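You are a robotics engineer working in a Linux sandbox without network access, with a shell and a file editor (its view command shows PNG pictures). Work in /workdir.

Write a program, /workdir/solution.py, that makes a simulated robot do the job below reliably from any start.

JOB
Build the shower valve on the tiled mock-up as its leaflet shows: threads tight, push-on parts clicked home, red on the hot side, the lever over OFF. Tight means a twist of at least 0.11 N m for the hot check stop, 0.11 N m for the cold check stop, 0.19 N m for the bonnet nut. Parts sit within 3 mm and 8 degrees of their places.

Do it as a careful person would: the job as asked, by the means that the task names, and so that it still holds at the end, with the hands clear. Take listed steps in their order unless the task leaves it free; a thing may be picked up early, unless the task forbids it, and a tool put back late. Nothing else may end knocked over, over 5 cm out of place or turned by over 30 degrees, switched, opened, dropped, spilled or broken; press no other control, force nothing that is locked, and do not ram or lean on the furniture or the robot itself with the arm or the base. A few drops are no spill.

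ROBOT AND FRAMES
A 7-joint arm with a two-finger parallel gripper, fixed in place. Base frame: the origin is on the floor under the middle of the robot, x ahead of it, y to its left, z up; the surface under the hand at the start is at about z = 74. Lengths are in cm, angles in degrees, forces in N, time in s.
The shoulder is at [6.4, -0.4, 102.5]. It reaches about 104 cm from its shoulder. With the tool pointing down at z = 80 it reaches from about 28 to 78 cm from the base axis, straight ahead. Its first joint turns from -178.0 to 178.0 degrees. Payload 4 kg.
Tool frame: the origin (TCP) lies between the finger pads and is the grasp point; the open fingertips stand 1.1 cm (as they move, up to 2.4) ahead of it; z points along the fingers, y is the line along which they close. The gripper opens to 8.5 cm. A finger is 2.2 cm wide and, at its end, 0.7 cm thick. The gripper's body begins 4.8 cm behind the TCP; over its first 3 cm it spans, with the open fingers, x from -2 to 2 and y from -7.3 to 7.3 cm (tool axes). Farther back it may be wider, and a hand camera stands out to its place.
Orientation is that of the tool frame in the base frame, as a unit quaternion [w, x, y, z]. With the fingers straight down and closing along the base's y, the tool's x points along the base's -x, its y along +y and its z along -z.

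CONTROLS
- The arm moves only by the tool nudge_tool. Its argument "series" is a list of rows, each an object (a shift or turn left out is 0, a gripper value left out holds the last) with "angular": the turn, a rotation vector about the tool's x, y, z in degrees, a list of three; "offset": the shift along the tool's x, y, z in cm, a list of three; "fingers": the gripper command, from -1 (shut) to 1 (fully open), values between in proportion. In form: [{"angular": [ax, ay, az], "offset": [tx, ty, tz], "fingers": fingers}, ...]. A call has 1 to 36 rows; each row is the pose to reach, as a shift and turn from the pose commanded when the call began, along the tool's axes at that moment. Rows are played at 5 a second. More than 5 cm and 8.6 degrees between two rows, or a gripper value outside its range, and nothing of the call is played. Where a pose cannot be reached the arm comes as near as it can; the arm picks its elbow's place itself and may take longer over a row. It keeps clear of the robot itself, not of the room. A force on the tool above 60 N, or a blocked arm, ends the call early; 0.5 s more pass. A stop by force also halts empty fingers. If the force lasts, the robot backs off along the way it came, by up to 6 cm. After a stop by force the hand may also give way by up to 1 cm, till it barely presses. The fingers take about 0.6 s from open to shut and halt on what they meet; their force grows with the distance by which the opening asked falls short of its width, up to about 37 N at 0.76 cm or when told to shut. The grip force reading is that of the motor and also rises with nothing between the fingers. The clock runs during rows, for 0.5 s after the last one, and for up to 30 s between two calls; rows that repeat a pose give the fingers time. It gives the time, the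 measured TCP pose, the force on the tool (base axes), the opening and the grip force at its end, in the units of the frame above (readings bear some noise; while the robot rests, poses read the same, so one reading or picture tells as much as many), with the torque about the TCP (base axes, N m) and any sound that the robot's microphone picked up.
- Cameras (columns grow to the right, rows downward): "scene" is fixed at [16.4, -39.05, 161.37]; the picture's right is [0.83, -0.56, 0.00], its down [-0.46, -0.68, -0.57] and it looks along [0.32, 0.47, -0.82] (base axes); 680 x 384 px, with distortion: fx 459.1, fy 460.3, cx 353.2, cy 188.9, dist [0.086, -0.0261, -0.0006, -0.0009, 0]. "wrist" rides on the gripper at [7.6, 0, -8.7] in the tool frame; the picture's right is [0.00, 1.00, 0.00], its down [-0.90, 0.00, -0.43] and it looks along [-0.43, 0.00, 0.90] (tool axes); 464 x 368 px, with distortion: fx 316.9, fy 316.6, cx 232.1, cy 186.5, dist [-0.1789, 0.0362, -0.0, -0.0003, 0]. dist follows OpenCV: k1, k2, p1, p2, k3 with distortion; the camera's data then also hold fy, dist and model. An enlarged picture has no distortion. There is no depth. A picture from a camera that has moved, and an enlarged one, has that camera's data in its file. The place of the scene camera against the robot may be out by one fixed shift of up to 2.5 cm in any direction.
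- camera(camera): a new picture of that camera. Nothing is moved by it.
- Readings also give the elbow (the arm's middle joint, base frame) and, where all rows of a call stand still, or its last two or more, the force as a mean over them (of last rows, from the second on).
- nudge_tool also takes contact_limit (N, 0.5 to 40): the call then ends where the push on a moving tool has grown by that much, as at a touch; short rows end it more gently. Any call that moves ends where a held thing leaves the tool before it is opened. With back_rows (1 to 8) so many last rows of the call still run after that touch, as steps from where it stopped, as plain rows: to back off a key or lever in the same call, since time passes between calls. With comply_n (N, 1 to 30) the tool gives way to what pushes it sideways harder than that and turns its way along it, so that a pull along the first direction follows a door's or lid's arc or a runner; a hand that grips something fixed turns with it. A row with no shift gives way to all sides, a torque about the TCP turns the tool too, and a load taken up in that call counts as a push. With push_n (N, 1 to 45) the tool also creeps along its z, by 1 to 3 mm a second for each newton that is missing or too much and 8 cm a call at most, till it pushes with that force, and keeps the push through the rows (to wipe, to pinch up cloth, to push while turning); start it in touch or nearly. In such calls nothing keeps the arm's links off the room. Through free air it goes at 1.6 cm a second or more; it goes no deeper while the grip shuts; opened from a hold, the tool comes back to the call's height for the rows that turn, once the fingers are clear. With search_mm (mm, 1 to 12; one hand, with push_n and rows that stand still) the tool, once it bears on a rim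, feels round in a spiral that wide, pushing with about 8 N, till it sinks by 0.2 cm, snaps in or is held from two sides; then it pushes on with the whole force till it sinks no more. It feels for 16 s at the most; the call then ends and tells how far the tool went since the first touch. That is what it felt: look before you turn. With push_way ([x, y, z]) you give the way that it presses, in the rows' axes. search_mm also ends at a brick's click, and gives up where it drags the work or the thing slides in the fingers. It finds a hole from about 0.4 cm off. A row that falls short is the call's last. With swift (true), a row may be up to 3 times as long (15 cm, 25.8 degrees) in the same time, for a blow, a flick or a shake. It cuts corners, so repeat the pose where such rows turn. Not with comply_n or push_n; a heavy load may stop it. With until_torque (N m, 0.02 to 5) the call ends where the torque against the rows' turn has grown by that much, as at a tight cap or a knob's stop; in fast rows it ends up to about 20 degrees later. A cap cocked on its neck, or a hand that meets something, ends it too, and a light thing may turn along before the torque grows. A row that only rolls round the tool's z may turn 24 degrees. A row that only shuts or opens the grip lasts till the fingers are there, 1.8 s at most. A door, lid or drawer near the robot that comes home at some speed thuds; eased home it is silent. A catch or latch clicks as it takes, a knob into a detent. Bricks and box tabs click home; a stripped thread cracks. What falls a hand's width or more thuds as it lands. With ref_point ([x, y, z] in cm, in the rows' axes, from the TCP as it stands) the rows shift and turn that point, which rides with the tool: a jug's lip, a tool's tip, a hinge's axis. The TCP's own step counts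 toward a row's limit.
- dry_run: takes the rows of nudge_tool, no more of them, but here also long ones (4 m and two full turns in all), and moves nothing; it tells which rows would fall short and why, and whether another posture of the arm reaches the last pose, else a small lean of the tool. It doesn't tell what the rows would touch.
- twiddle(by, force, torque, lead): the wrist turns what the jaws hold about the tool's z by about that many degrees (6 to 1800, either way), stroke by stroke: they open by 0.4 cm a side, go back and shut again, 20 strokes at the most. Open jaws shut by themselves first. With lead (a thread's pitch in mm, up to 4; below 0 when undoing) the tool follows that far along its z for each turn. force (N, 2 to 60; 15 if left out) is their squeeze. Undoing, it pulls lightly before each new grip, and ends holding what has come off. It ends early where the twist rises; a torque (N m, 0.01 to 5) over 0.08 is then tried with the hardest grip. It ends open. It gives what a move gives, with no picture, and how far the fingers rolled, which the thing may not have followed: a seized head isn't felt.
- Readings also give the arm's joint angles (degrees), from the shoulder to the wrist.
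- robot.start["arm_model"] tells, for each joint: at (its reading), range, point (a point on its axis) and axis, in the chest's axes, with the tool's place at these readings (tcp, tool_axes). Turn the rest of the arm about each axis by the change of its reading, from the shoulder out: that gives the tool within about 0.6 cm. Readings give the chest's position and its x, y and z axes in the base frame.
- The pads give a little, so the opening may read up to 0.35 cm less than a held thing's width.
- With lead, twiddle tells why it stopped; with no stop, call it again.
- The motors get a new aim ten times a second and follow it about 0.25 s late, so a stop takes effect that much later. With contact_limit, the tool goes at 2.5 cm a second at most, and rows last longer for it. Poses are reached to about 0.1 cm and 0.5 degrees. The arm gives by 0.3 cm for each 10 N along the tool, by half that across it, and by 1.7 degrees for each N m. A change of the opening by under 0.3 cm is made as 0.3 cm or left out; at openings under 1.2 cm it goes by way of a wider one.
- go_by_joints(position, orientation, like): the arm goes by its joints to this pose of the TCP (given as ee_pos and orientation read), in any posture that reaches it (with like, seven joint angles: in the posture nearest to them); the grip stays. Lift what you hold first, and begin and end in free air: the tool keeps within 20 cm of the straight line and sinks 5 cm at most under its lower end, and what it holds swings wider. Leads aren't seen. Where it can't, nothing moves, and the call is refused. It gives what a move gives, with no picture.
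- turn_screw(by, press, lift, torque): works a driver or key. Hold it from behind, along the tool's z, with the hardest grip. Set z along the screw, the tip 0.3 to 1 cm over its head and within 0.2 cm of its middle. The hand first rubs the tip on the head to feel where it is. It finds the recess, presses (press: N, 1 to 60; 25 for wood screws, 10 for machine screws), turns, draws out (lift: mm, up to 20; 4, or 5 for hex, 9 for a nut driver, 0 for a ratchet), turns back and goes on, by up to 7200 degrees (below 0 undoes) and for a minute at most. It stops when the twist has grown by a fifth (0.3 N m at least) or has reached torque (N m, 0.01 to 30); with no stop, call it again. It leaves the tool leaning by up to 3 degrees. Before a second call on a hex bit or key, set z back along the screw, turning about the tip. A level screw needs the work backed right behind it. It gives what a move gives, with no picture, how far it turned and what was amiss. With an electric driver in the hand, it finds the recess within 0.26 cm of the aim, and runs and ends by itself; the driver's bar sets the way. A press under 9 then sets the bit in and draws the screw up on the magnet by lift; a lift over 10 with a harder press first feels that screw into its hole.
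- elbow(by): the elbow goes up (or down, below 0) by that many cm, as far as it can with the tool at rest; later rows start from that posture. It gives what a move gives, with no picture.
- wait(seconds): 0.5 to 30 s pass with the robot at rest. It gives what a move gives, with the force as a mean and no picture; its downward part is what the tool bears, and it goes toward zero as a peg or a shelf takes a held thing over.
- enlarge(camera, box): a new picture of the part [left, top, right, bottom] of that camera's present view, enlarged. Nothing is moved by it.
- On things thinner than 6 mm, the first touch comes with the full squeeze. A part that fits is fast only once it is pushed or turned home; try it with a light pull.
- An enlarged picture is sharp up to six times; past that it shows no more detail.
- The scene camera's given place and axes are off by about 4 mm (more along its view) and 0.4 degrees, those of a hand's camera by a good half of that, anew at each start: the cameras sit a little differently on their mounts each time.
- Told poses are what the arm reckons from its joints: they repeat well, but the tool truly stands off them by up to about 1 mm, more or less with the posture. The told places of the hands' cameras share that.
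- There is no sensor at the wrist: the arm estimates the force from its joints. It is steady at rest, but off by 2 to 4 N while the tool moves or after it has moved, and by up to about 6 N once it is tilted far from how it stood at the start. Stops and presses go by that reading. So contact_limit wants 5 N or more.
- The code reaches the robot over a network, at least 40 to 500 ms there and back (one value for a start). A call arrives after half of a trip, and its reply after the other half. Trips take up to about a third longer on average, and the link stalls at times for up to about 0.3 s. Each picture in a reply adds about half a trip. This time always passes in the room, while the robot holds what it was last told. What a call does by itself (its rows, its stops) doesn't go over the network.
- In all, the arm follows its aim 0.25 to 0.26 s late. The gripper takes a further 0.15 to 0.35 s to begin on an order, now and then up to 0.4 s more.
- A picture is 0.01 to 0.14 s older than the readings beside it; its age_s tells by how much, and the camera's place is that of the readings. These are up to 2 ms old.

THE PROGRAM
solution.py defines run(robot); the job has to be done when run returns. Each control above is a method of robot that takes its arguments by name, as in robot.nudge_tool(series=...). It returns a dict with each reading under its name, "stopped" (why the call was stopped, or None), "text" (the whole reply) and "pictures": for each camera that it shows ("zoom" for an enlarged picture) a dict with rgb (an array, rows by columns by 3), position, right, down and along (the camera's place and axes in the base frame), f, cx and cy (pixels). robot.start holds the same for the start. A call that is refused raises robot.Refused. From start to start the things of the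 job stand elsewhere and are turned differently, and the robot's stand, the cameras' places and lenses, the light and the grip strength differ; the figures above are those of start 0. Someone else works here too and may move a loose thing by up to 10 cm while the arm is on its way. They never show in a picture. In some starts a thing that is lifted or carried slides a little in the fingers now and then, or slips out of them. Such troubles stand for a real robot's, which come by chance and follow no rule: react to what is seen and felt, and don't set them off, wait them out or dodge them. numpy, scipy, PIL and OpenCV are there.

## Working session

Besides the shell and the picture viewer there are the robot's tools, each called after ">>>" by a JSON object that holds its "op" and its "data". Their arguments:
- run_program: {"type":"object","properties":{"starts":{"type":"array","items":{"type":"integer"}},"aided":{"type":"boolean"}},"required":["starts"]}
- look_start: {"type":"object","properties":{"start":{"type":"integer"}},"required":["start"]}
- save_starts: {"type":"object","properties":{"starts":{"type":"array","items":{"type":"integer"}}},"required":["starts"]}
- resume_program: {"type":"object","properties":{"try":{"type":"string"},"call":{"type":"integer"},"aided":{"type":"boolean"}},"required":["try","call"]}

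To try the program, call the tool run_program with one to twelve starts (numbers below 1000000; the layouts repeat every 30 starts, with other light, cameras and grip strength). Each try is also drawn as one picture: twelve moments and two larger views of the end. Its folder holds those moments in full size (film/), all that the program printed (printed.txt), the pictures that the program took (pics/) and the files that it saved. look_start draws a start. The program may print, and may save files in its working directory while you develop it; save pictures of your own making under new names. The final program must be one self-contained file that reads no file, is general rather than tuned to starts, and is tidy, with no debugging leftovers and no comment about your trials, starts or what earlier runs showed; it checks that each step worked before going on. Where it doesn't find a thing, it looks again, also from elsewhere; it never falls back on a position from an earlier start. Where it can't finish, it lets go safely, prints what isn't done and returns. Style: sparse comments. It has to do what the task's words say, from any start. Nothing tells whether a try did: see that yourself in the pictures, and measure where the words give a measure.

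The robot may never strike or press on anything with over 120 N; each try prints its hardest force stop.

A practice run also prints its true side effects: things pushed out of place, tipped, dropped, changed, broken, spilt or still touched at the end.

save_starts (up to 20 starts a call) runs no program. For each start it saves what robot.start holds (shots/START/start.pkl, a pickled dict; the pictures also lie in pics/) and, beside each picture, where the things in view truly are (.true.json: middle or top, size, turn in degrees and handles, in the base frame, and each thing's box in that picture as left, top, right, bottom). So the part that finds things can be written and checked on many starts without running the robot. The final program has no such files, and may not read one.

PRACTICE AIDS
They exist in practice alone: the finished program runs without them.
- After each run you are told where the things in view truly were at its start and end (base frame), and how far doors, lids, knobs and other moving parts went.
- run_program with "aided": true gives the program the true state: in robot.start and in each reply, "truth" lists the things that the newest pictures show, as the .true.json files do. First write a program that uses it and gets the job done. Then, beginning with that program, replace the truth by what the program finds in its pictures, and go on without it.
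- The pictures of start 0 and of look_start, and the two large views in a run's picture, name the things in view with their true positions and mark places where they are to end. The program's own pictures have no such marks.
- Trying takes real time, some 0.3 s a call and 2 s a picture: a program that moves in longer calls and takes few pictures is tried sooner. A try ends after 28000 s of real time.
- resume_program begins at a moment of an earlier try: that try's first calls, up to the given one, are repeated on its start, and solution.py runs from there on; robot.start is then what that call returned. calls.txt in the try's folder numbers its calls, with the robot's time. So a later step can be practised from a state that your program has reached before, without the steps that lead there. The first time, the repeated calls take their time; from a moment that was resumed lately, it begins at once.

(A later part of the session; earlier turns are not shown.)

```bash
cd /workdir && cat src/c_view.py src/cc_find.py
```

```text
# ---------------------------------------------------------------- pictures

class View:
    """A picture and the place it was taken from. Camera axes are the columns right, down, along."""

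    def __init__(self, picture):
        self.rgb = picture["rgb"].astype(np.float32)
        self.told = np.array(picture["position"]), np.column_stack([picture[k] for k in ("right", "down", "along")])
        self.origin, self.axes = self.told
        self.f = np.array([picture["f"], picture.get("fy", picture["f"])])
        self.middle = np.array([picture["cx"], picture["cy"]]) - 0.5
        self.dist = np.array(picture.get("dist", np.zeros(5)), float)
        self.size = np.array(self.rgb.shape[1::-1])
        self.log = np.log(self.rgb + 12)
        self.fields = {}

    def mount(self, shift, error):
        """Corrects the told place by a shift in base axes and an error (move, turn) in the camera's axes."""
        origin, axes = self.told
        self.origin = origin - shift + axes @ error[:3]
        self.axes = axes @ turn(error[3:], 1)
        R = axes @ LENS_AXES.T
        self.tool = origin - shift - R @ LENS, R
        return self

    def project(self, points):
        local = (points - self.origin) @ self.axes
        xy = local[..., :2] / np.maximum(local[..., 2:], 0.1)
        if self.dist.any():
            k1, k2, p1, p2, _ = self.dist
            x, y = xy[..., 0], xy[..., 1]
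            r2 = np.minimum(x * x + y * y, 1.5)
            skew = np.stack([2 * p1 * x * y + p2 * (r2 + 2 * x * x), p1 * (r2 + 2 * y * y) + 2 * p2 * x * y], -1)
            xy = xy * (1 + k1 * r2 + k2 * r2 * r2)[..., None] + np.clip(skew, -0.01, 0.01)
        return xy * self.f + self.middle

    def on_plane(self, uv, z):
        xy = (np.asarray(uv, float) - self.middle) / self.f
        xy = cv2.undistortPoints(xy.reshape(-1, 1, 2), np.eye(3), self.dist).reshape(xy.shape)
        rays = xy @ self.axes[:, :2].T + self.axes[:, 2]
        return self.origin + rays * (z - self.origin[2]) / rays[..., 2:]

    def inside(self, uv, border=2):
        return ((uv > border) & (uv < self.size - 1 - border)).all(-1)

    def pixel(self, p):
        """The size of a pixel at that point."""
        return (p - self.origin) @ self.axes[:, 2] / self.f[0]

    def normals(self, points, pieces):
        uv = self.project(points)
        along = unit(self.project(points + 0.1 * pieces) - uv)
        return uv, along[..., ::-1] * [1, -1]

    def shows(self, points):
        """Which points are in the picture and neither behind the fingers nor behind the mock-up."""
        x, y, z = np.moveaxis((points - self.tool[0]) @ self.tool[1] - LENS, -1, 0)
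        seen = self.inside(self.project(points))
        for face in (1.3, 0, -1.3):
            share = (LENS[0] - face) / np.maximum(-x, 1e-6)
            out, back = abs(y * share) - self.opening / 2, fingertip(self.opening) - LENS[2] - z * share
            seen &= ~((share < 1) & (back > -0.2) & (out > -0.1) & (out < 1.1 + 0.5 * back))
        share = (TILE - points[..., 2:]) / (self.origin[2] - points[..., 2:])
        u, v = abs(self.site.place(points + share * (self.origin - points)))
        return seen & ((share[..., 0] < 0.03) | (np.maximum(u, v) > TILE_HALF) | (u < SLOT_U) & (v < SLOT_V))

    def field(self, sigma):
        sigma = round(max(sigma, 0.8), 1)
        if sigma not in self.fields:
            self.fields[sigma] = edge_field(self.rgb, sigma)
        return self.fields[sigma]


def sample(image, uv):
    uv = np.asarray(uv, np.float32)
    flat = uv.reshape(-1, 2)
    flat = np.resize(flat, (len(flat) // 256 + 1, 256, 2))
    values = cv2.remap(image, flat, None, cv2.INTER_LINEAR, borderMode=cv2.BORDER_REPLICATE)
    return values.reshape(-1, *image.shape[2:])[:uv.size // 2].reshape(uv.shape[:-1] + image.shape[2:])


def blur(image, sigma):
    return cv2.GaussianBlur(image, (0, 0), sigma)


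def peak(values, steps):
    """The place and height of each row's highest value, between the steps."""
    i = np.clip(values.argmax(1), 1, len(steps) - 2)
    a, b, c = (values[np.arange(len(values)), i + k] for k in (-1, 0, 1))
    shift = np.clip((a - c) / np.minimum(2 * (a - 2 * b + c), -1e-9), -1, 1)
    return steps[i] + shift * (steps[1] - steps[0]), np.where(b >= np.maximum(a, c), b, 0)


def spot_mockup(view):
    """The rough place and turn of the tiled top, and how well it matches."""
    cell, corner = 0.5, np.array([-20.0, -100.0])
    grid = np.stack(np.meshgrid(np.arange(260), np.arange(400), indexing="ij"), -1) * cell + corner
    uv = view.project(np.dstack([grid, np.full(grid.shape[:2], TILE)]))
    red, green, blue = np.moveaxis(sample(view.log, uv) * view.inside(uv)[..., None], -1, 0)
    teal = np.clip((green - red) / 0.07, 0, 1) * np.clip((green - blue) / 0.04 + 3, 0, 1)
    x, y = np.mgrid[-36:37, -36:37] * cell
    best = (-1.0,)
    for yaw in range(0, 180, 3):
        c, s, _ = heading(yaw)
        u, v = abs(x * c + y * s), abs(y * c - x * s)
        slot, far = (u < SLOT_U) & (v < SLOT_V), np.maximum(u, v)
        tile, rim = (far < TILE_HALF) & ~slot, (far > TILE_HALF) & (far < TILE_HALF + 2)
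        kernel = tile / tile.sum() - 0.4 * slot / slot.sum() - 0.4 * rim / rim.sum()
        score = cv2.filter2D(teal, -1, kernel.astype(np.float32))
        best = max(best, (float(score.max()), int(score.argmax()), yaw))
    score, index, yaw = best
    middle = at_height(grid.reshape(-1, 2)[index], TILE)
    labels = middle + np.outer([LABEL_V, -LABEL_V], heading(yaw + 90))
    hot, cold = sample(blur(view.log[..., 0] - view.log[..., 2], 0.5 / view.pixel(middle)), view.project(labels))
    return score * (abs(hot - cold) > 0.25), middle, yaw if hot > cold else yaw - 180


def find_label(view, middle, yaw, side):
    """Where the HOT (side 1) or the COLD (side -1) label lies in the picture; None if it is not seen whole."""
    u, v = heading(yaw), heading(yaw + 90)
    place = at_height(middle, TILE + 0.03) + side * LABEL_V * v
    steps = np.arange(-70, 71) * 0.05
    grid = place + steps[:, None, None] * u + steps[:, None] * v
    ink = sample(view.rgb[..., 1 - side] - view.rgb[..., 1], view.project(grid))
    inside, around = (cv2.boxFilter(ink, -1, size) for size in ((61, 29), (65, 45)))
    i, j = np.add(np.unravel_index((inside - around)[35:-35, 25:-25].argmax(), (71, 91)), (35, 25))
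    place = grid[i, j]
    if not view.shows(place + np.array([a * u + b * v for a in (-1.2, 1.2) for b in (-2, 2)])).all():
        return None
    ink, steps = blur(view.rgb[..., 1 - side] - view.rgb[..., 1], 0.8), np.linspace(-0.4, 0.4, 41)
    for across, along, half, length in [(u, v, 0.7, 1.2), (v, u, 1.5, 0.45)] * 2:
        line = place + np.linspace(-length, length, 15)[:, None] * along
        sides = np.array([sample(ink, view.project(line + s * (half + steps[:, None, None]) * across)).mean(1) for s in (1, -1)])
        offsets, falls = peak(-np.gradient(ndimage.gaussian_filter1d(sides, 25 * view.pixel(place)), axis=1), steps)
        if falls.min() <= 0 or abs(offsets.mean()) > 0.12 or np.ptp(sides, axis=1).min() < 25:
            return None
        place = place + across * (offsets[0] - offsets[1]) / 2
    return view.project(place)


def fit_mockup(views, middle, yaw):
    """Fits the mock-up's place and the hand camera's mounting error to the labels as seen from several sides."""
    shift = np.median([v.mount(np.zeros(3), np.zeros(6)).tool[0] - v.reading for v in views], axis=0)

    def misfit(x, found):
        rows = [(view.mount(shift, x[3:]).on_plane(uv, TILE + 0.03) - side * LABEL_V * heading(x[2] + 90))[:2] - x[:2]
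                for view, side, uv in found]
        return np.concatenate(rows + [x[3:] * 0.1])

    x = np.r_[middle[:2], yaw, np.zeros(6)]
    for scale in (0.3, 0.1):
        found = [(view, side, find_label(view.mount(shift, x[3:]), x, x[2], side)) for view in views for side in (1, -1)]
        found = [row for row in found if row[2] is not None]
        fit = least_squares(misfit, x, args=(found,), loss="cauchy", f_scale=scale)
        x = fit.x
    print("DBG fit", x.round(2), len(found), np.sqrt(np.mean(fit.fun[:-6] ** 2)).round(3))
    if (abs(fit.fun[:-6]) < 0.1).sum() < 14:
        raise Trouble("the labels do not fit their pictures")
    return at_height(x, TILE), x[2], shift, x[3:]


# ---------------------------------------------------------------- finding parts

CHANCE = 0.22  # the score that a wrong fit may get from the grain and from other things


def edge_field(image, sigma):
    """Each pixel's edge as its doubled angle, of length 1 where it stands clear of the grain; also the grain."""
    smooth = blur(image, sigma)
    gx, gy = (cv2.Sobel(smooth, -1, *order) / 8 for order in ((1, 0), (0, 1)))
    xx, yy, xy = (np.einsum("ijk,ijk->ij", a, b) for a, b in ((gx, gx), (gy, gy), (gx, gy)))
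    grain = 2.2 * math.sqrt(np.median(xx + yy)) + 0.3 / sigma
    return np.dstack([xx - yy, 2 * xy]) / (xx + yy + grain ** 2)[..., None], smooth, grain


def doubled(normals):
    x, y = normals[..., 0], normals[..., 1]
    return np.stack([x * x - y * y, 2 * x * y], -1)


def likeness(log, tile, paints):
    red, green, blue = np.moveaxis(log - tile, -1, 0)
    table = np.array(list(PAINTS.values()), np.float32)[paints]
    off = (np.stack([red - green, green - blue, green], -1) - table[..., :3]) / table[..., 3:]
    return 1 / (1 + (off * off).sum(-1) ** 2)


def visible(view, part):
    """What the view shows of the part, and which share of its edges that is."""
    others = [other for other in view.site.built.values()
              if other.kind is not part.kind and np.linalg.norm(other.middle - part.middle) < 10]
    edges, pieces, patches, paints = part.seen_from(view.origin, others)
    e, c = view.shows(edges), view.shows(patches)
    return edges[e], pieces[e], patches[c], paints[c], e.sum() / max(len(e), 1)


def agreement(view, edges, pieces, patches, paints, sigma):
    """How well edges and paint agree with the picture; the points may be stacks of several poses."""
    uv, normals = view.normals(edges, pieces)
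    lengths = np.linalg.norm(pieces, axis=-1)
    lines = ((sample(view.field(sigma)[0], uv) * doubled(normals)).sum(-1) * lengths).sum(-1) / np.maximum(lengths.sum(-1), 3)
    if len(paints) < 4:
        return lines
    paint = likeness(sample(view.log, view.project(patches)), view.site.tile, paints).mean(-1)
    return lines * np.minimum(0.2 + 1.2 * paint, 1)


def rated(views, part):
    scores, lengths = [], []
    for view in views:
        *seen, share = visible(view, part)
        scores.append(agreement(view, *seen, 0.025 / view.pixel(part.middle)) * min(share / 0.75, 1))
        lengths.append(np.linalg.norm(seen[1], axis=1).sum() / max(min(share / 0.75, 1), 0.3) + 1e-6)
    score = float(np.average(scores, weights=lengths))
    return replace(part, score=score, evidence=(score - CHANCE) * sum(lengths))


def edge_offsets(view, part, ways, reach):
    """For each edge point: how the ways move it across its edge, how far off the edge is seen and how clearly."""
    edges, pieces, *_ = visible(view, part)
    pixel, steps = view.pixel(part.middle), np.linspace(-reach, reach, 33)
    _, smooth, grain = view.field(min(reach / 8, 0.04) / pixel)
    uv, normals = view.normals(edges, pieces)
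    across = np.gradient(sample(smooth, uv[:, None] + steps[:, None] / pixel * normals[:, None]), steps / pixel, axis=1)
    slope = np.linalg.norm(across, axis=-1)
    crest = (slope >= np.roll(slope, 1, 1)) & (slope >= np.roll(slope, -1, 1)) & (abs(steps) < reach)
    merit = crest * slope / (slope + 2 * grain) * np.exp(-(steps / reach) ** 2 * 1.5)
    offsets, height = peak(slope * (abs(np.arange(33) - merit.argmax(1)[:, None]) <= 1), steps)
    moves = [way[:3] + np.cross(np.radians(way[3:]), edges - part.middle) for way in ways]
    effect = np.column_stack([((view.project(edges + 0.01 * move) - uv) * normals).sum(1) for move in moves]) * pixel * 100
    return effect, offsets, height ** 2 / (height ** 2 + 4 * grain ** 2)


def pull_to_edges(views, part, ways):
    """Moves the part in these ways till its edges lie on those seen."""
    total, prior = np.zeros(len(ways)), 0.01
    for reach in np.geomspace(0.4, max(0.08, 1.5 * min(view.pixel(part.middle) for view in views)), 5):
        effect, offsets, trust = map(np.concatenate, zip(*(edge_offsets(view, part, ways, reach) for view in views)))
        step = np.zeros(len(ways))
        for _ in range(5):
            weights = trust / (1 + ((effect @ step - offsets) / (reach / 3)) ** 2)
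            step = np.linalg.solve(effect.T * weights @ effect + prior * np.eye(len(ways)),
                                   effect.T @ (weights * offsets) - prior * total)
        total += step
        part = part.shifted(*np.split(step @ ways, 2))
    return rated(views, part)


def match(views, part, shifts, spins=(), starts=2):
    """The best fit of the part within these shifts and turns, each to either side."""
    ways = np.array([[*shift, 0, 0, 0] for shift in shifts] + [[0, 0, 0, *spin] for spin in spins])
    spread = np.linalg.norm(ways / np.repeat([0.12, min(20 / part.kind.span, 5)], 3), axis=1)
    count = int(np.clip(np.prod(np.maximum(spread, 1)), 20, 3000))
    moves, spins = np.split((qmc.Halton(len(ways), seed=0).random(count) * 2 - 1) @ ways, 2, axis=1)
    turns = Rotation.from_rotvec(spins, degrees=True).as_matrix().transpose(0, 2, 1)

    def tried(points):
        return (points - part.middle) @ turns + (part.middle + moves)[:, None]

    merits, hulls, seeds = np.zeros(count), tried(part.hull[::5]), [part]
    for view in views:
        edges, pieces, patches, paints, _ = visible(view, part)
        merits += agreement(view, tried(edges), pieces @ turns, tried(patches), paints, 0.09 / view.pixel(part.middle))
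    for _ in range(starts):
        best = merits.argmax()
        seeds.append(part.shifted(moves[best], spins[best]))
        merits[np.linalg.norm(hulls - hulls[best], axis=-1).mean(1) < 0.4] = -1
    return likeliest(pull_to_edges(views, seed, ways) for seed in seeds)


def likeliest(fits):
    return max(fits, key=lambda fit: fit.evidence if fit.evidence > 0 else fit.score - 1)


def distinct(fits):
    """The fits that differ from all better ones, the best first."""
    kept = []
    for fit in sorted(fits, key=lambda fit: -fit.score):
        if all(np.linalg.norm(fit.middle - other.middle) > 0.5 or fit.axis @ other.axis < 0.97 for other in kept):
            kept.append(fit)
    return kept


def match_resting(views, part, reach, starts=2):
    turns = part.kind.keyed or abs(part.axis[2]) < 0.9
    return match(views, part, np.eye(3)[:2] * reach, [UP * min(20 * reach, 25)] * int(turns), starts)


def match_free(views, part, reach, lean):
    """A fit that does not count on the part resting on a level top; the first view gives its bearing."""
    sight = views[0].axes.T * np.array([[0.6], [0.6], [reach]])
    sight[2] = unit(part.middle - views[0].origin) * reach
    return match(views, part, sight, part.R.T[:2 + part.kind.keyed] * lean, starts=4)


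def sightings(view, kind, rest, level, allowed, count=2):
    """The likeliest places in the whole picture for a part that rests in this way, each fitted."""
    cell = 0.2
    edges, pieces, patches, paints = kind.resting(rest, np.zeros(3), 0, level).seen_from(1000 * UP)
    z = np.median(edges[:, 2])
    corners = view.on_plane(np.array([[0, 0], [1, 0], [0, 1], [1, 1]]) * view.size, z)[:, :2]
    middle = view.on_plane(view.middle, z)[:2]
    low, high = np.maximum(corners.min(0), middle - 36), np.minimum(corners.max(0), middle + 36)
    x, y = np.meshgrid(np.arange(low[0], high[0], cell), np.arange(low[1], high[1], cell))
    grid = np.dstack([x, y, np.full(x.shape, z)])
    free, border = allowed(grid) & view.inside(view.project(grid)), int(kind.span / cell) + 1
    if not free.any():
        return []
    crop = tuple(slice(max(i.min() - border, 0), i.max() + border) for i in free.nonzero())
    grid, free = grid[crop], free[crop]
    shown = view.shows(grid)
    plan = sample(blur(view.rgb, 0.3 * cell / view.pixel(at_height(middle, z))), view.project(grid))
    lines = blur(edge_field(plan, 0.7)[0], 0.8) * shown[..., None]
    layers = [*np.moveaxis(lines, -1, 0)] + [likeness(np.log(plan + 12), view.site.tile, k) * shown for k in np.unique(paints)]
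    layers = [np.pad(layer, border).astype(np.float32) for layer in layers]

    def gather(points, indices, weights):
        total = np.zeros(free.shape, np.float32)
        for (column, row), k, weight in zip((points[:, :2] / cell).round().astype(int) + border, indices, weights):
            total += np.float32(weight) * layers[k][row:row + free.shape[0], column:column + free.shape[1]]
        return total / max(len(points), 1)

    yaws = np.arange(0, 360, 12 if kind.span > 8 else 20) if kind.keyed or rest[0] % 180 else [0]
    scores = []
    for yaw in yaws:
        R, some = turn(UP, yaw), np.linspace(0, len(edges) - 1, min(len(edges), 90)).astype(int)
        weights = -doubled(unit(pieces[some]) @ R.T)
        score = sum(gather(edges[some] @ R.T, [k] * len(some), weights[:, k]) for k in (0, 1))
        paint = gather(patches @ R.T, 2 + np.searchsorted(np.unique(paints), paints), np.ones(len(paints)))
        scores.append((score + 0.15) * (0.1 + paint if len(paints) else 1))
    best, turned = np.max(scores, axis=0) * free, np.argmax(scores, axis=0)
    found = []
    for _ in range(count):
        index = np.unravel_index(best.argmax(), best.shape)
        if best[index] > 0.1:
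            found.append(match_resting([view], kind.resting(rest, grid[index], yaws[turned[index]], level), 0.5, 1))
        best[np.linalg.norm(grid - grid[index], axis=-1) < 2] = 0
    return found


def find_leaflet(views, middle, yaw):
    """The middle of the leaflet's lower edge and the way it leans back; None if it is not seen."""
    slope = unit([LEAFLET_RUN, 0, LEAFLET_RISE])
    foot = [((0.2, v, 0.3), (-0.6, v, 0)) for v in np.linspace(-20, 20, 30)]
    sides = [(s * slope + (0, side * (LEAFLET_HALF - 0.4), 0), s * slope + (0, side * (LEAFLET_HALF + 0.6), 0))
             for s in np.linspace(1, 10, 10) for side in (1, -1)]
    pairs = np.array(foot + sides)
    u, v = np.meshgrid(np.arange(TILE_HALF, 28, 0.3), np.arange(-10, 14, 0.5))
    places = at_height(middle, BENCH) + np.outer(u, heading(yaw)) + np.outer(v, heading(yaw + 90))
    best = (0.0, None)
    for turned in yaw + np.arange(-8, 8.1, 1.5):
        points = places[:, None, None] + pairs @ turn(UP, turned).T
        steps = []
        for view in views:
            uv = view.project(points)
            blue = sample(view.log[..., 2], uv)
            steps.append(np.clip(blue[..., 0] - blue[..., 1], 0, 0.3) * view.inside(uv).all(-1))
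        scores = np.max(steps, axis=0).mean(1)
        if scores.max() > max(best[0], 0.15):
            best = scores.max(), (places[scores.argmax()], turned)
    print("DBG leaflet", round(float(best[0]), 2), best[1] and (best[1][0] + heading(best[1][1]) * 9.65).round(1), best[1] and round(best[1][1] - 90, 1))
    return best[1]
```

```bash
cd /workdir && cat src/d_arm.py src/e_site.py
```

```text
# ---------------------------------------------------------------- the arm

GIVE_UP, GIVE_OUT = 0.03, 0.013  # cm for each N


def hand_balls(width):
    """Balls (x, y, z, radius) in the tool frame that stand for the hand; the first twelve are the fingertips."""
    tip, half = fingertip(width), width / 2
    ends = [(x, s * (half + y), tip, 0) for s in (1, -1) for x in (-1.1, 0, 1.1) for y in (0, 0.75)]
    outline = [(0.8, half + 0.4, tip - 1.2, 0.3), (0.7, half + 1.0, tip - 1.4, 0.4), (0.7, half + 1.1, tip - 2.4, 0.5),
               (0.7, half + 1.2, tip - 3.5, 0.7), (1.0, half + 1.5, tip - 5, 1.0), (1.0, 3.9 + 0.28 * width, -5.2, 1.0),
               (0.8, 5.4 + 0.1 * width, -7.2, 1.1), (0.8, 5.0, -9.5, 1.4)]
    links = [(sx * x, sy * y, z, r) for x, y, z, r in outline for sx in (1, -1) for sy in (1, -1)]
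    body = [(0, y, -6.8, 2) for y in (-2, 0, 2)] + [(0, 0, z, 4) for z in (-10, -13)]
    wrist = [(0, 0, z, 4.8) for z in (-17, -22, -27, -32)]
    fittings = [(8.3, 0, -10.4, 2), (5.5, 0, -12, 1.3), (6, 2.5, -16.5, 2.5), (6, -2.5, -16.5, 2.5), (-4.3, 0, -11, 2.2)]
    return np.array(ends + links + body + wrist + fittings, float)


def moved(balls, p, R):
    return np.column_stack([balls[:, :3] @ R.T + p, balls[:, 3]])


def block(middle, yaw, half_u, half_v, radius, top):
    """Something in the way, as a rounded box that stands on the bench."""
    return [middle[0], middle[1], *heading(yaw)[:2], half_u, half_v, radius, top]


def plan_gaps(points, blocks):
    x, y, c, s, half_u, half_v, radius, _ = blocks.T
    dx, dy = points[..., 0, None] - x, points[..., 1, None] - y
    u, v = abs(dx * c + dy * s) - half_u, abs(dy * c - dx * s) - half_v
    return np.hypot(np.maximum(u, 0), np.maximum(v, 0)) + np.minimum(np.maximum(u, v), 0) - radius


def clearances(balls, blocks):
    """The least gap to each block."""
    side, over = plan_gaps(balls, blocks), balls[:, 2, None] - blocks[:, 7]
    gaps = np.hypot(np.maximum(side, 0), np.maximum(over, 0)) + np.minimum(np.maximum(side, over), 0)
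    return (gaps - balls[:, 3, None]).min(0)


def lift_needed(balls, blocks, margin):
    """How far the balls have to rise to keep this margin to everything."""
    side, room = np.maximum(plan_gaps(balls, blocks), 0), balls[:, 3, None] + margin
    tops = np.where(side < room, blocks[:, 7] + np.sqrt(np.maximum(room ** 2 - side ** 2, 0)), 0)
    return (np.maximum(tops.max(1), BENCH + room[:, 0]) - balls[:, 2]).max()


class Arm:
    def __init__(self, robot):
        self.robot, self.reply = robot, robot.start
        self.reach = Reach(robot.start)
        self.p, self.R = self.measured()
        self.shift, self.error = np.zeros(3), np.zeros(6)
        self.load = None
        self.held_width = 0.0
        self.sounds = ""
        self.lens = View(robot.start["pictures"]["wrist"])

    @property
    def width(self):
        return min(max(self.reply["gripper_width"], 0), 8.5)

    def measured(self):
        w, *xyz = self.reply["orientation"]
        return np.array(self.reply["ee_pos"]), Rotation.from_quat([*xyz, w]).as_matrix()

    def call(self, name, **arguments):
        try:
            self.reply = getattr(self.robot, name)(**arguments)
        except self.robot.Refused as refusal:
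            raise Trouble(f"{name} was refused: {refusal}") from refusal
        self.sounds += " ".join(line for line in self.reply["text"].splitlines() if line.startswith("heard"))
        log_call(self, name, arguments)  # DBG
        if self.reply["stopped"] or name == "twiddle" or "push_n" in arguments or "out of reach" in self.reply["text"]:
            self.p, self.R = self.measured()
        if self.load is not None and ("left the tool" in str(self.reply["stopped"]) or self.width < self.held_width - 0.7):
            self.load = None
            raise Dropped("the part slipped out of the fingers")
        return self.reply

    def play(self, poses, **options):
        """Runs through the poses; tells whether a touch that was asked for ended it."""
        while poses:
            count = min(len(poses), 36)
            turns = [rotvec(self.R.T @ R) for _, R in poses[:count]]
            count = next((i + 1 for i, w in enumerate(turns) if np.linalg.norm(w) > 150), count)
            rows = [{"offset": (self.R.T @ (p - self.p)).tolist(), "angular": w.tolist()}
                    for (p, _), w in zip(poses[:count], turns)]
            before = self.p, self.R
            self.p, self.R = poses[count - 1]
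            try:
                reply = self.call("nudge_tool", series=rows, **options)
            except Trouble as trouble:
                if not isinstance(trouble, Dropped):
                    self.p, self.R = before
                raise
            if reply["stopped"]:
                if "contact_limit" in options and "as much as was asked" in reply["stopped"]:
                    return True
                if "left the tool" in reply["stopped"]:
                    return self.line(*poses[-1], step=1, **options)
                raise Trouble(reply["stopped"])
            if np.linalg.norm(self.measured()[0] - poses[count - 1][0]) > 0.4:
                self.p, self.R = self.measured()
                if "out of reach" in reply["text"] and np.linalg.norm(self.p - poses[count - 1][0]) > 1:
                    raise Trouble("the arm fell short of its aim")
            poses = poses[count:]
        return False

    def line(self, p, R=None, step=2.5, rest=0, **options):
        R = self.R if R is None else R
        w = rotvec(R @ self.R.T)
        count = max(1, math.ceil(max(np.linalg.norm(p - self.p) / step, np.linalg.norm(w) / 7)))
        poses = [(self.p + s * (p - self.p), turn(w, s) @ self.R) for s in np.arange(1, count + 1) / count]
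        return self.play(poses + poses[-1:] * rest, **options)

    def touch(self, p, step=0.4):
        """Feels its way toward p; tells whether something stopped it. The force reading jumps, so a stop has to repeat."""
        last = None
        for _ in range(6):
            if not self.line(p, step=step, contact_limit=7) or np.linalg.norm(self.p - p) < 0.15:
                return False
            if last is not None and np.linalg.norm(self.p - last) < 0.15:
                break
            last = self.p
        return True

    def push(self, forces):
        """Bears down with each force in turn till something snaps; gives the height reached.

        The arm gives upward and outward under the load, and the rows take that back.
        """
        outward, upward, last = self.R.T @ heading(self.reach.azimuth(self.p)) * GIVE_OUT, self.R[2] * GIVE_UP, 0
        for force in forces:
            if last and "snap" in self.sounds:
                break
            shift, options = (outward, {"push_n": force, "push_way": (-self.R[2]).tolist()}) if force <= 45 else (outward + upward, {})
            self.call("nudge_tool", series=[{"offset": (shift * (last - force) * s).tolist()} for s in (0.6, 1, 1, 1, 1)], **options)
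            last = force
            print("DBG push", force, self.reply["ee_pos"], self.reply["contact_force"], self.sounds)
        z = self.measured()[0][2]
        self.call("nudge_tool", series=[{"offset": ((outward + upward) * last * s).tolist()} for s in (0.5, 1)])
        self.p, self.R = self.measured()
        return z

    def rise(self, z):
        """Straight up; after a push the arm first has to give back what it gave."""
        for _ in range(2):
            if self.p[2] < z - 0.1:
                self.line(at_height(self.p, z), step=1.2)

    def settle(self, p, R):
        """Goes to a pose close by and takes out what the arm misses it by."""
        self.line(p, R, step=1, rest=1)
        for _ in range(2):
            self.p, self.R = self.measured()
            if np.linalg.norm((self.p - p)[:2]) < 0.05 and np.linalg.norm(rotvec(self.R.T @ R)) < 0.4:
                break
            self.line(p, R, rest=1)

    def fingers(self, width):
        self.call("nudge_tool", series=[{"fingers": float(np.clip(width / 4.25 - 1, -1, 1))}])

    def release(self, width):
        self.load = None
        self.fingers(width)

    def balls(self):
        hand = hand_balls(self.width)
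        return hand if self.load is None else np.vstack([hand, np.pad(self.load.hull, ((0, 0), (0, 1)))])

    def route(self, start, goal, blocks, margin):
        """Poses round the shoulder from start to goal, over what is in the way but low with a load; None if out of reach."""
        reach, balls = self.reach, self.balls()
        ends = np.array([[reach.azimuth(p), reach.radius(p), p[2], *hand_angles(R)] for p, R in (start, goal)])
        ends[:, 3] = wrap(ends[:, 3] - ends[:, 0])
        if start[0] is self.p:
            ends[0, 3] += 360 * round((self.reply["joint angles"][6] - ends[0, 3]) / 360)
        span = abs(ends[1] - ends[0])
        count = 2 + int(max(np.linalg.norm(goal[0] - start[0]) / 2, (span[0] + span[3:].sum()) / 7))
        poses, heights = [], []
        for azimuth, radius, z, roll, tilt, bank in np.linspace(*ends, count):
            poses.append((at_height(reach.shoulder + radius * heading(azimuth), z), hand_axes(azimuth + roll, tilt, bank)))
            lowest = z if self.load is None or len(poses) in (1, count) else ends[:, 2].min()
            heights.append(max(lowest, z + lift_needed(moved(balls, *poses[-1]), blocks, margin)))
        index = np.arange(count)
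        heights = (np.array(heights) - 1.5 * np.maximum(abs(index - index[:, None]) - 2, 0)).max(1)
        poses = [(at_height(p, z), R) for (p, R), z in zip(poses, heights)]
        if min(reach.room(*pose) for pose in poses[1:]) < min(-3, reach.room(*start) - 3):
            return None
        return poses + [goal]

    def travel(self, p, R, blocks, margin=2.0):
        here, goal = (self.p, self.R), (p, R)
        poses = self.route(here, goal, blocks, margin)
        for radius, z in itertools.product((50, 42), (max(p[2], self.p[2]), 96)):
            if poses is None:
                azimuth = (self.reach.azimuth(p) + self.reach.azimuth(self.p)) / 2
                via = at_height(self.reach.shoulder + radius * heading(azimuth), z), hand_axes(azimuth)
                first, second = self.route(here, via, blocks, margin), self.route(via, goal, blocks, margin)
                poses = first and second and first[:-1] + second
        if poses is None:
            raise Trouble("there is no way there")
        poses = resampled([here] + poses, 3 if self.load is None else 1.8) + [goal]
        turned = np.cumsum([0] + [np.linalg.norm(rotvec(b[1] @ a[1].T)) for a, b in zip(poses, poses[1:])])
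        legs = turned * math.ceil(turned[-1] / 100) // (turned[-1] + 1)
        for leg in np.unique(legs):
            self.play([pose for pose, own in zip(poses, legs) if own == leg])
            if abs(self.reply["joint angles"][2]) > 22:
                self.call("elbow", by=30)

    def untangle(self):
        """Brings the arm into the posture that the plans count on."""
        wanted = self.reach.joints(self.p, self.R)
        if abs(wanted[0] - self.reply["joint angles"][0]) > 90:
            self.call("go_by_joints", position=self.reply["ee_pos"], orientation=self.reply["orientation"], like=wanted.tolist())
            self.p, self.R = self.measured()

    def look(self, site, p=None, size=None):
        """A picture of the hand camera: all of it, or enlarged to show this size round a point."""
        if p is None:
            picture = self.robot.camera(camera="wrist")["pictures"]["wrist"]
        else:
            self.lens.origin, self.lens.axes = self.p + self.R @ LENS, self.R @ LENS_AXES
            half = self.lens.size * np.clip(size / self.lens.pixel(p) / self.lens.size[1], 1 / 6, 1) / 2
            middle = np.clip(self.lens.project(p), half, self.lens.size - half)
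            box = np.r_[middle - half, middle + half].round().astype(int).tolist()
            picture = self.robot.enlarge(camera="wrist", box=box)["pictures"]["zoom"]
        view = View(picture).mount(self.shift, self.error)
        view.reading, view.opening, view.site = self.measured()[0], self.width, site
        log_view(self, view, picture)  # DBG
        return view


def resampled(poses, step):
    """The same way in even steps that a row may take."""
    turns = [rotvec(b[1] @ a[1].T) for a, b in zip(poses, poses[1:])]
    lengths = [max(np.linalg.norm(b[0] - a[0]) / step, np.linalg.norm(w) / 7.5, 1e-6)
               for a, b, w in zip(poses, poses[1:], turns)]
    marks = np.r_[0, np.cumsum(lengths)]
    rows = []
    for mark in np.linspace(0, marks[-1], math.ceil(marks[-1]) + 1)[1:]:
        i = min(np.searchsorted(marks, mark) - 1, len(turns) - 1)
        share = (mark - marks[i]) / lengths[i]
        rows.append((poses[i][0] + share * (poses[i + 1][0] - poses[i][0]), turn(turns[i], share) @ poses[i][1]))
    return rows


def camera_pose(target, distance, yaw, tilt):
    """The hand's pose from which the camera looks straight at the target."""
    R = hand_axes(yaw, tilt)
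    return target - R @ (LENS + LENS_AXES[:, 2] * distance), R


# ---------------------------------------------------------------- the bench and plans on it

# Beyond the work place: u, v, half the extent along each, and the height that is kept clear of.
KEEP_OUT = [(0, 73, 25, 30, 10), (35, 78, 17, 30, 28), (0, -88, 60, 30, 21), (70, 0, 30, 110, 40)]


class Site:
    """What is known of the bench. The mock-up's axes: u toward the leaflet, v toward HOT."""

    def __init__(self, middle, yaw):
        self.middle, self.yaw = middle, yaw
        self.tile, self.leaflet = np.zeros(3), None
        self.loose, self.built = {}, {VALVE: self.seat(VALVE, VALVE.home)}

    def at(self, u, v, z=BENCH):
        return at_height(self.middle + u * heading(self.yaw) + v * heading(self.yaw + 90), z)

    def place(self, points):
        return np.moveaxis((points - self.middle) @ turn(UP, self.yaw)[:, :2], -1, 0)

    def seat(self, kind, foot):
        return Part(kind, self.at(0, kind.side, TILE + foot), turn(UP, self.yaw + 180))

    def twist(self, part):
        """How far a keyed part is turned from the way it should point."""
        return abs(wrap(bearing(part.R[:, 0]) - self.yaw - 180)) * part.kind.keyed

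    def seats(self, part):
        kind, off = part.kind, part.p - self.seat(part.kind, 0).p
        return (np.linalg.norm(off[:2]) < 0.35 and kind.home - 0.4 < off[2] < kind.entry + 0.35
                and part.axis[2] > 0.99 and self.twist(part) < 4)

    @property
    def top(self):
        return max(part.hull[:, 2].max() for part in self.built.values())

    @property
    def mockup(self):
        return np.array([block(self.middle, self.yaw, TILE_HALF, TILE_HALF, 0, TILE)])

    def blocks(self, but=None):
        foot, yaw = self.leaflet or (self.at(TILE_HALF + 2, 0), self.yaw)
        half = LEAFLET_HALF + (1.5 if self.leaflet else 8)
        rows = [block(foot + heading(yaw) * LEAFLET_RUN * (1 + share) / 2, yaw, LEAFLET_RUN * (1 - share) / 2 + 0.3, half, 0,
                      BENCH + LEAFLET_RISE * (share + 1 / 20)) for share in np.arange(20) / 20]
        rows += [*self.mockup, block(self.middle, self.yaw, 1, TILE_HALF + 2.2, 0, TILE - 1.5)]
        rows += [block(self.at(u, v), self.yaw, half_u, half_v, 0, BENCH + height) for u, v, half_u, half_v, height in KEEP_OUT]
        parts = [part for part in (*self.loose.values(), *self.built.values()) if part.kind is not but]
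        return np.array(rows + [row for part in parts for row in part.blocks()])

    def levels(self):
        """The heights of the tops that a part could rest on."""
        parts = [*self.built.values()] + [part for part in self.loose.values() if part.kind is PLATE]
        return sorted({BENCH, TILE} | {round(row[7] - 0.1, 1) for part in parts for row in part.blocks()})

    def open_at(self, level, but):
        """A test for the places where a part could rest at this level."""
        blocks = self.blocks(but)
        higher, under = blocks[blocks[:, 7] > level + 0.15], blocks[abs(blocks[:, 7] - level - 0.05) <= 0.1]

        def test(points):
            coarse = points[::3, ::3]
            free = (plan_gaps(coarse, higher) > 0).all(-1) & ((level == BENCH) | (plan_gaps(coarse, under) < 0).any(-1))
            return free.repeat(3, 0).repeat(3, 1)[:points.shape[0], :points.shape[1]]

        return test

    def free_spots(self, reach, kind, near):
        """Places on the bench with room for the part and the hand, the best first."""
        spots = np.array([self.at(u, v) for u in range(-26, 9, 3) for v in range(-38, 33, 3)])
        gaps = np.minimum(plan_gaps(spots, self.blocks(kind)).min(1) - kind.span / 2, 7)
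        costs = [abs(reach.radius(spot) - 56) / 8 + np.linalg.norm(spot - near) / 25 for spot in spots] - gaps
        return spots[np.argsort(costs)[:4]]


def strain(reach, p, R, balls, blocks, margin=1.2):
    """How awkward a pose of the hand is; infinite where it is out of reach or hits something."""
    room = reach.room(p, R)
    if room < 0:
        return math.inf
    balls = moved(balls, p, R)
    gaps = clearances(balls, blocks)
    if gaps.min() < 0.08 or (balls[:, 2] - balls[:, 3]).min() < BENCH + 0.1:
        return math.inf
    roll = wrap(hand_angles(R)[0] - reach.azimuth(p))
    return 0.004 * max(25 - room, 0) ** 2 + 2 * (np.maximum(1 - gaps / margin, 0) ** 2).sum() + 0.002 * abs(roll)


def lean_cost(tilt):
    """Leaning costs more with the camera on the low side."""
    return abs(tilt) / 30 + (tilt / (80 if tilt > 0 else 50)) ** 2


def vantage(reach, site, target, distance, along=None):
    """A pose of the open hand from which the camera sees the target: from above, or slanting along a way."""
    blocks, balls, poses = site.blocks(), hand_balls(8.5), []
    for yaw, tilt, extra in itertools.product(range(0, 360, 20), (-24, -10, 0, 12, 25, 38, 50, 62, 74), (0, 6)):
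        p, R = camera_pose(target, distance + extra, site.yaw + yaw, tilt)
        sight = R @ LENS_AXES[:, 2]
        line = np.pad(target - np.outer(np.linspace(3, distance, 20), sight), ((0, 0), (0, 1)))
        hidden = target[2] < TILE and clearances(line, site.mockup).min() < 1.5
        slant = math.degrees(math.acos(min(-sight[2], 1)))
        wish = abs(slant - 15) / 25 if along is None else 5 * abs(abs(sight @ along) - 0.65)
        poses.append((wish + 3 * hidden + extra / 10, p, R))
    best = (math.inf,)
    for cost, p, R in sorted(poses, key=lambda pose: pose[0]):
        if cost < best[0]:
            best = min(best, (cost + strain(reach, p, R, balls, blocks, 3), p, R), key=lambda pose: pose[0])
    if len(best) == 1:
        raise Trouble("there is no place to look from")
    return best[1:]


@dataclass
class Grasp:
    p: np.ndarray
    R: np.ndarray
    held: Part       # in the hand's axes
    width: float
    opening: float
    away: np.ndarray  # the way out


def hold(line, width, opening, limits):
    """Where in the hand the middle of a line to be gripped lies best, and how good that is.

    The fingertips stay beyond each limit, a plane given by its normal and its level from that middle.
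    """
    tip = fingertip(width)
    across, depth = (a.ravel() for a in np.meshgrid(np.linspace(-1.2, 1.2, 25), np.arange(-0.9, 1.6, 0.05)))
    places = np.column_stack([across, 0 * across, tip - depth])
    points = places[:, None] + np.linspace(-0.5, 0.5, 21)[:, None] * line
    length = ((abs(points[..., 0]) < 1.05) & (points[..., 2] < tip - 0.05)).mean(1) * np.linalg.norm(line)
    tips = np.vstack([hand_balls(w)[:12, :3] for w in (width, opening)])
    free = length > 0.25
    for normal, level in limits:
        free &= (tips @ normal).min() - places @ normal >= level
    merit = np.where(free, np.minimum(length, 1.7) - 0.2 * abs(across) + 0.05 * depth, -math.inf)
    return places[merit.argmax()], merit.max()


def grasps(part, limit):
    """Ways to take the part that keep the fingertips beyond a plane in its axes, with their costs, the cheapest first."""
    kind, lying, rows = part.kind, abs(part.axis[2]) < 0.9, []
    grips = [(*grip, False) for grip in kind.grips]
    if lying and kind.height < 6 and not kind.keyed and limit[0][2] < 0.5:
        grips.append((0, kind.height, kind.height, 0, True))
    banks = (0, 8, -8, 15, -15, 22, -22, 28, -28) if lying or kind.keyed else (0,)
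    tilts = (0, 8, -8, 16, -16, 24, -24, 32, -32, 40, -40, 48, -48, 55, 62)
    for (rank, (low, high, width, wall, ends)), tilt, bank, spare in itertools.product(enumerate(grips), tilts, banks, (1.5, 0.7)):
        middle, known = part.p + part.axis * (low + high) / 2, {}
        for yaw in bearing(part.axis) + 90 * ends + np.array([0, 180]) if lying else range(0, 360, 10):
            R, level = hand_axes(yaw, tilt, bank), hand_axes(yaw, tilt)
            axes = level.T @ part.squared_to(level).R
            key = yaw if lying else 0
            if key not in known:
                line = axes[:, 0] * kind.radius if ends else axes[:, 2] * (high - low)
                limits = [(R[2], part.hull[:, 2].min() + 0.2 - middle[2]), (axes @ limit[0], limit[1] - limit[0][2] * (low + high) / 2)]
                limits += [(-wall * axes[:, 2], (low - high) / 2)]
                known[key] = hold(line, width, width + spare, limits)
            place, merit = known[key]
            if merit > -math.inf and not (ends and bank):
                held = Part(kind, place - axes[:, 2] * (low + high) / 2, axes)
                cost = lean_cost(tilt) + abs(bank) / 8 + rank + (spare < 1) + 2 - merit
                rows.append((cost, Grasp(middle - R @ place, R, held, width, width + spare, R @ level[2])))
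    return sorted(rows, key=lambda row: row[0])


def hand_for(held, goal):
    R = goal.R @ held.R.T
    return goal.p - R @ held.p, R


def setting(reach, site, held, width, rest, spots, slack=0.0):
    """The best goal for the held part, on its seat or, with a rest, on one of the spots: its cost and the goal."""
    kind = held.kind
    blocks, balls, best = site.blocks(kind), hand_balls(width + 0.8), (math.inf, None)
    goals = [kind.resting(rest, spot, 0, BENCH) for spot in spots] if rest else [site.seat(kind, kind.entry)]
    for goal, spin in itertools.product(goals, [0] if kind.keyed and not rest else range(0, 360, 15)):
        goal = goal.shifted(0, UP * spin)
        p, R = hand_for(held, goal)
        if abs(R[2, 1]) < 0.1 + slack and R[2, 2] < 0.05 + slack and reach.room(p + UP * 7, R) > 0:
            radial = abs(goal.axis @ heading(reach.azimuth(goal.p)))
            cost = strain(reach, p + UP * slack, R, balls, blocks) + lean_cost(hand_angles(R)[1]) + 3 * radial
            best = min(best, (cost, goal), key=lambda row: row[0])
    return best


def plan_move(reach, site, part):
    """How to take the part, and how to set it down on the bench first where it cannot go straight to its seat."""
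    kind, spots = part.kind, site.free_spots(reach, part.kind, part.middle)
    blocks = np.vstack([site.blocks(kind), *part.blocks(1)])
    ways = [None, UPRIGHT] if part.axis[2] > 0.7 else [None, UPRIGHT, kind.lying] if part.axis[2] > -0.7 else [kind.lying]
    best = (math.inf,)
    for rank, rest in enumerate(ways):
        resting, known = rest and kind.resting(rest, np.zeros(3), 0, 0), {}
        if best[0] < 7 * rank:
            break
        for cost, grasp in grasps(part, (resting.R[2], 0.2 - resting.p[2]) if rest else (UP, kind.floor)):
            cost += 7 * rank
            if cost < best[0] and reach.room(grasp.p + 4 * grasp.away, grasp.R) > 0:
                cost += strain(reach, grasp.p, grasp.R, np.vstack([hand_balls(grasp.opening), hand_balls(grasp.width)]), blocks)
                if cost < best[0]:
                    key = tuple(np.r_[grasp.held.R.ravel(), grasp.held.p].round(1))
                    if key not in known:
                        known[key] = setting(reach, site, grasp.held, grasp.width, rest, spots)[0]
                    best = min(best, (cost + known[key], grasp, rest), key=lambda row: row[0])
    if len(best) == 1:
        raise Trouble("the hand cannot take it where it lies")
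    return best[1:]
```

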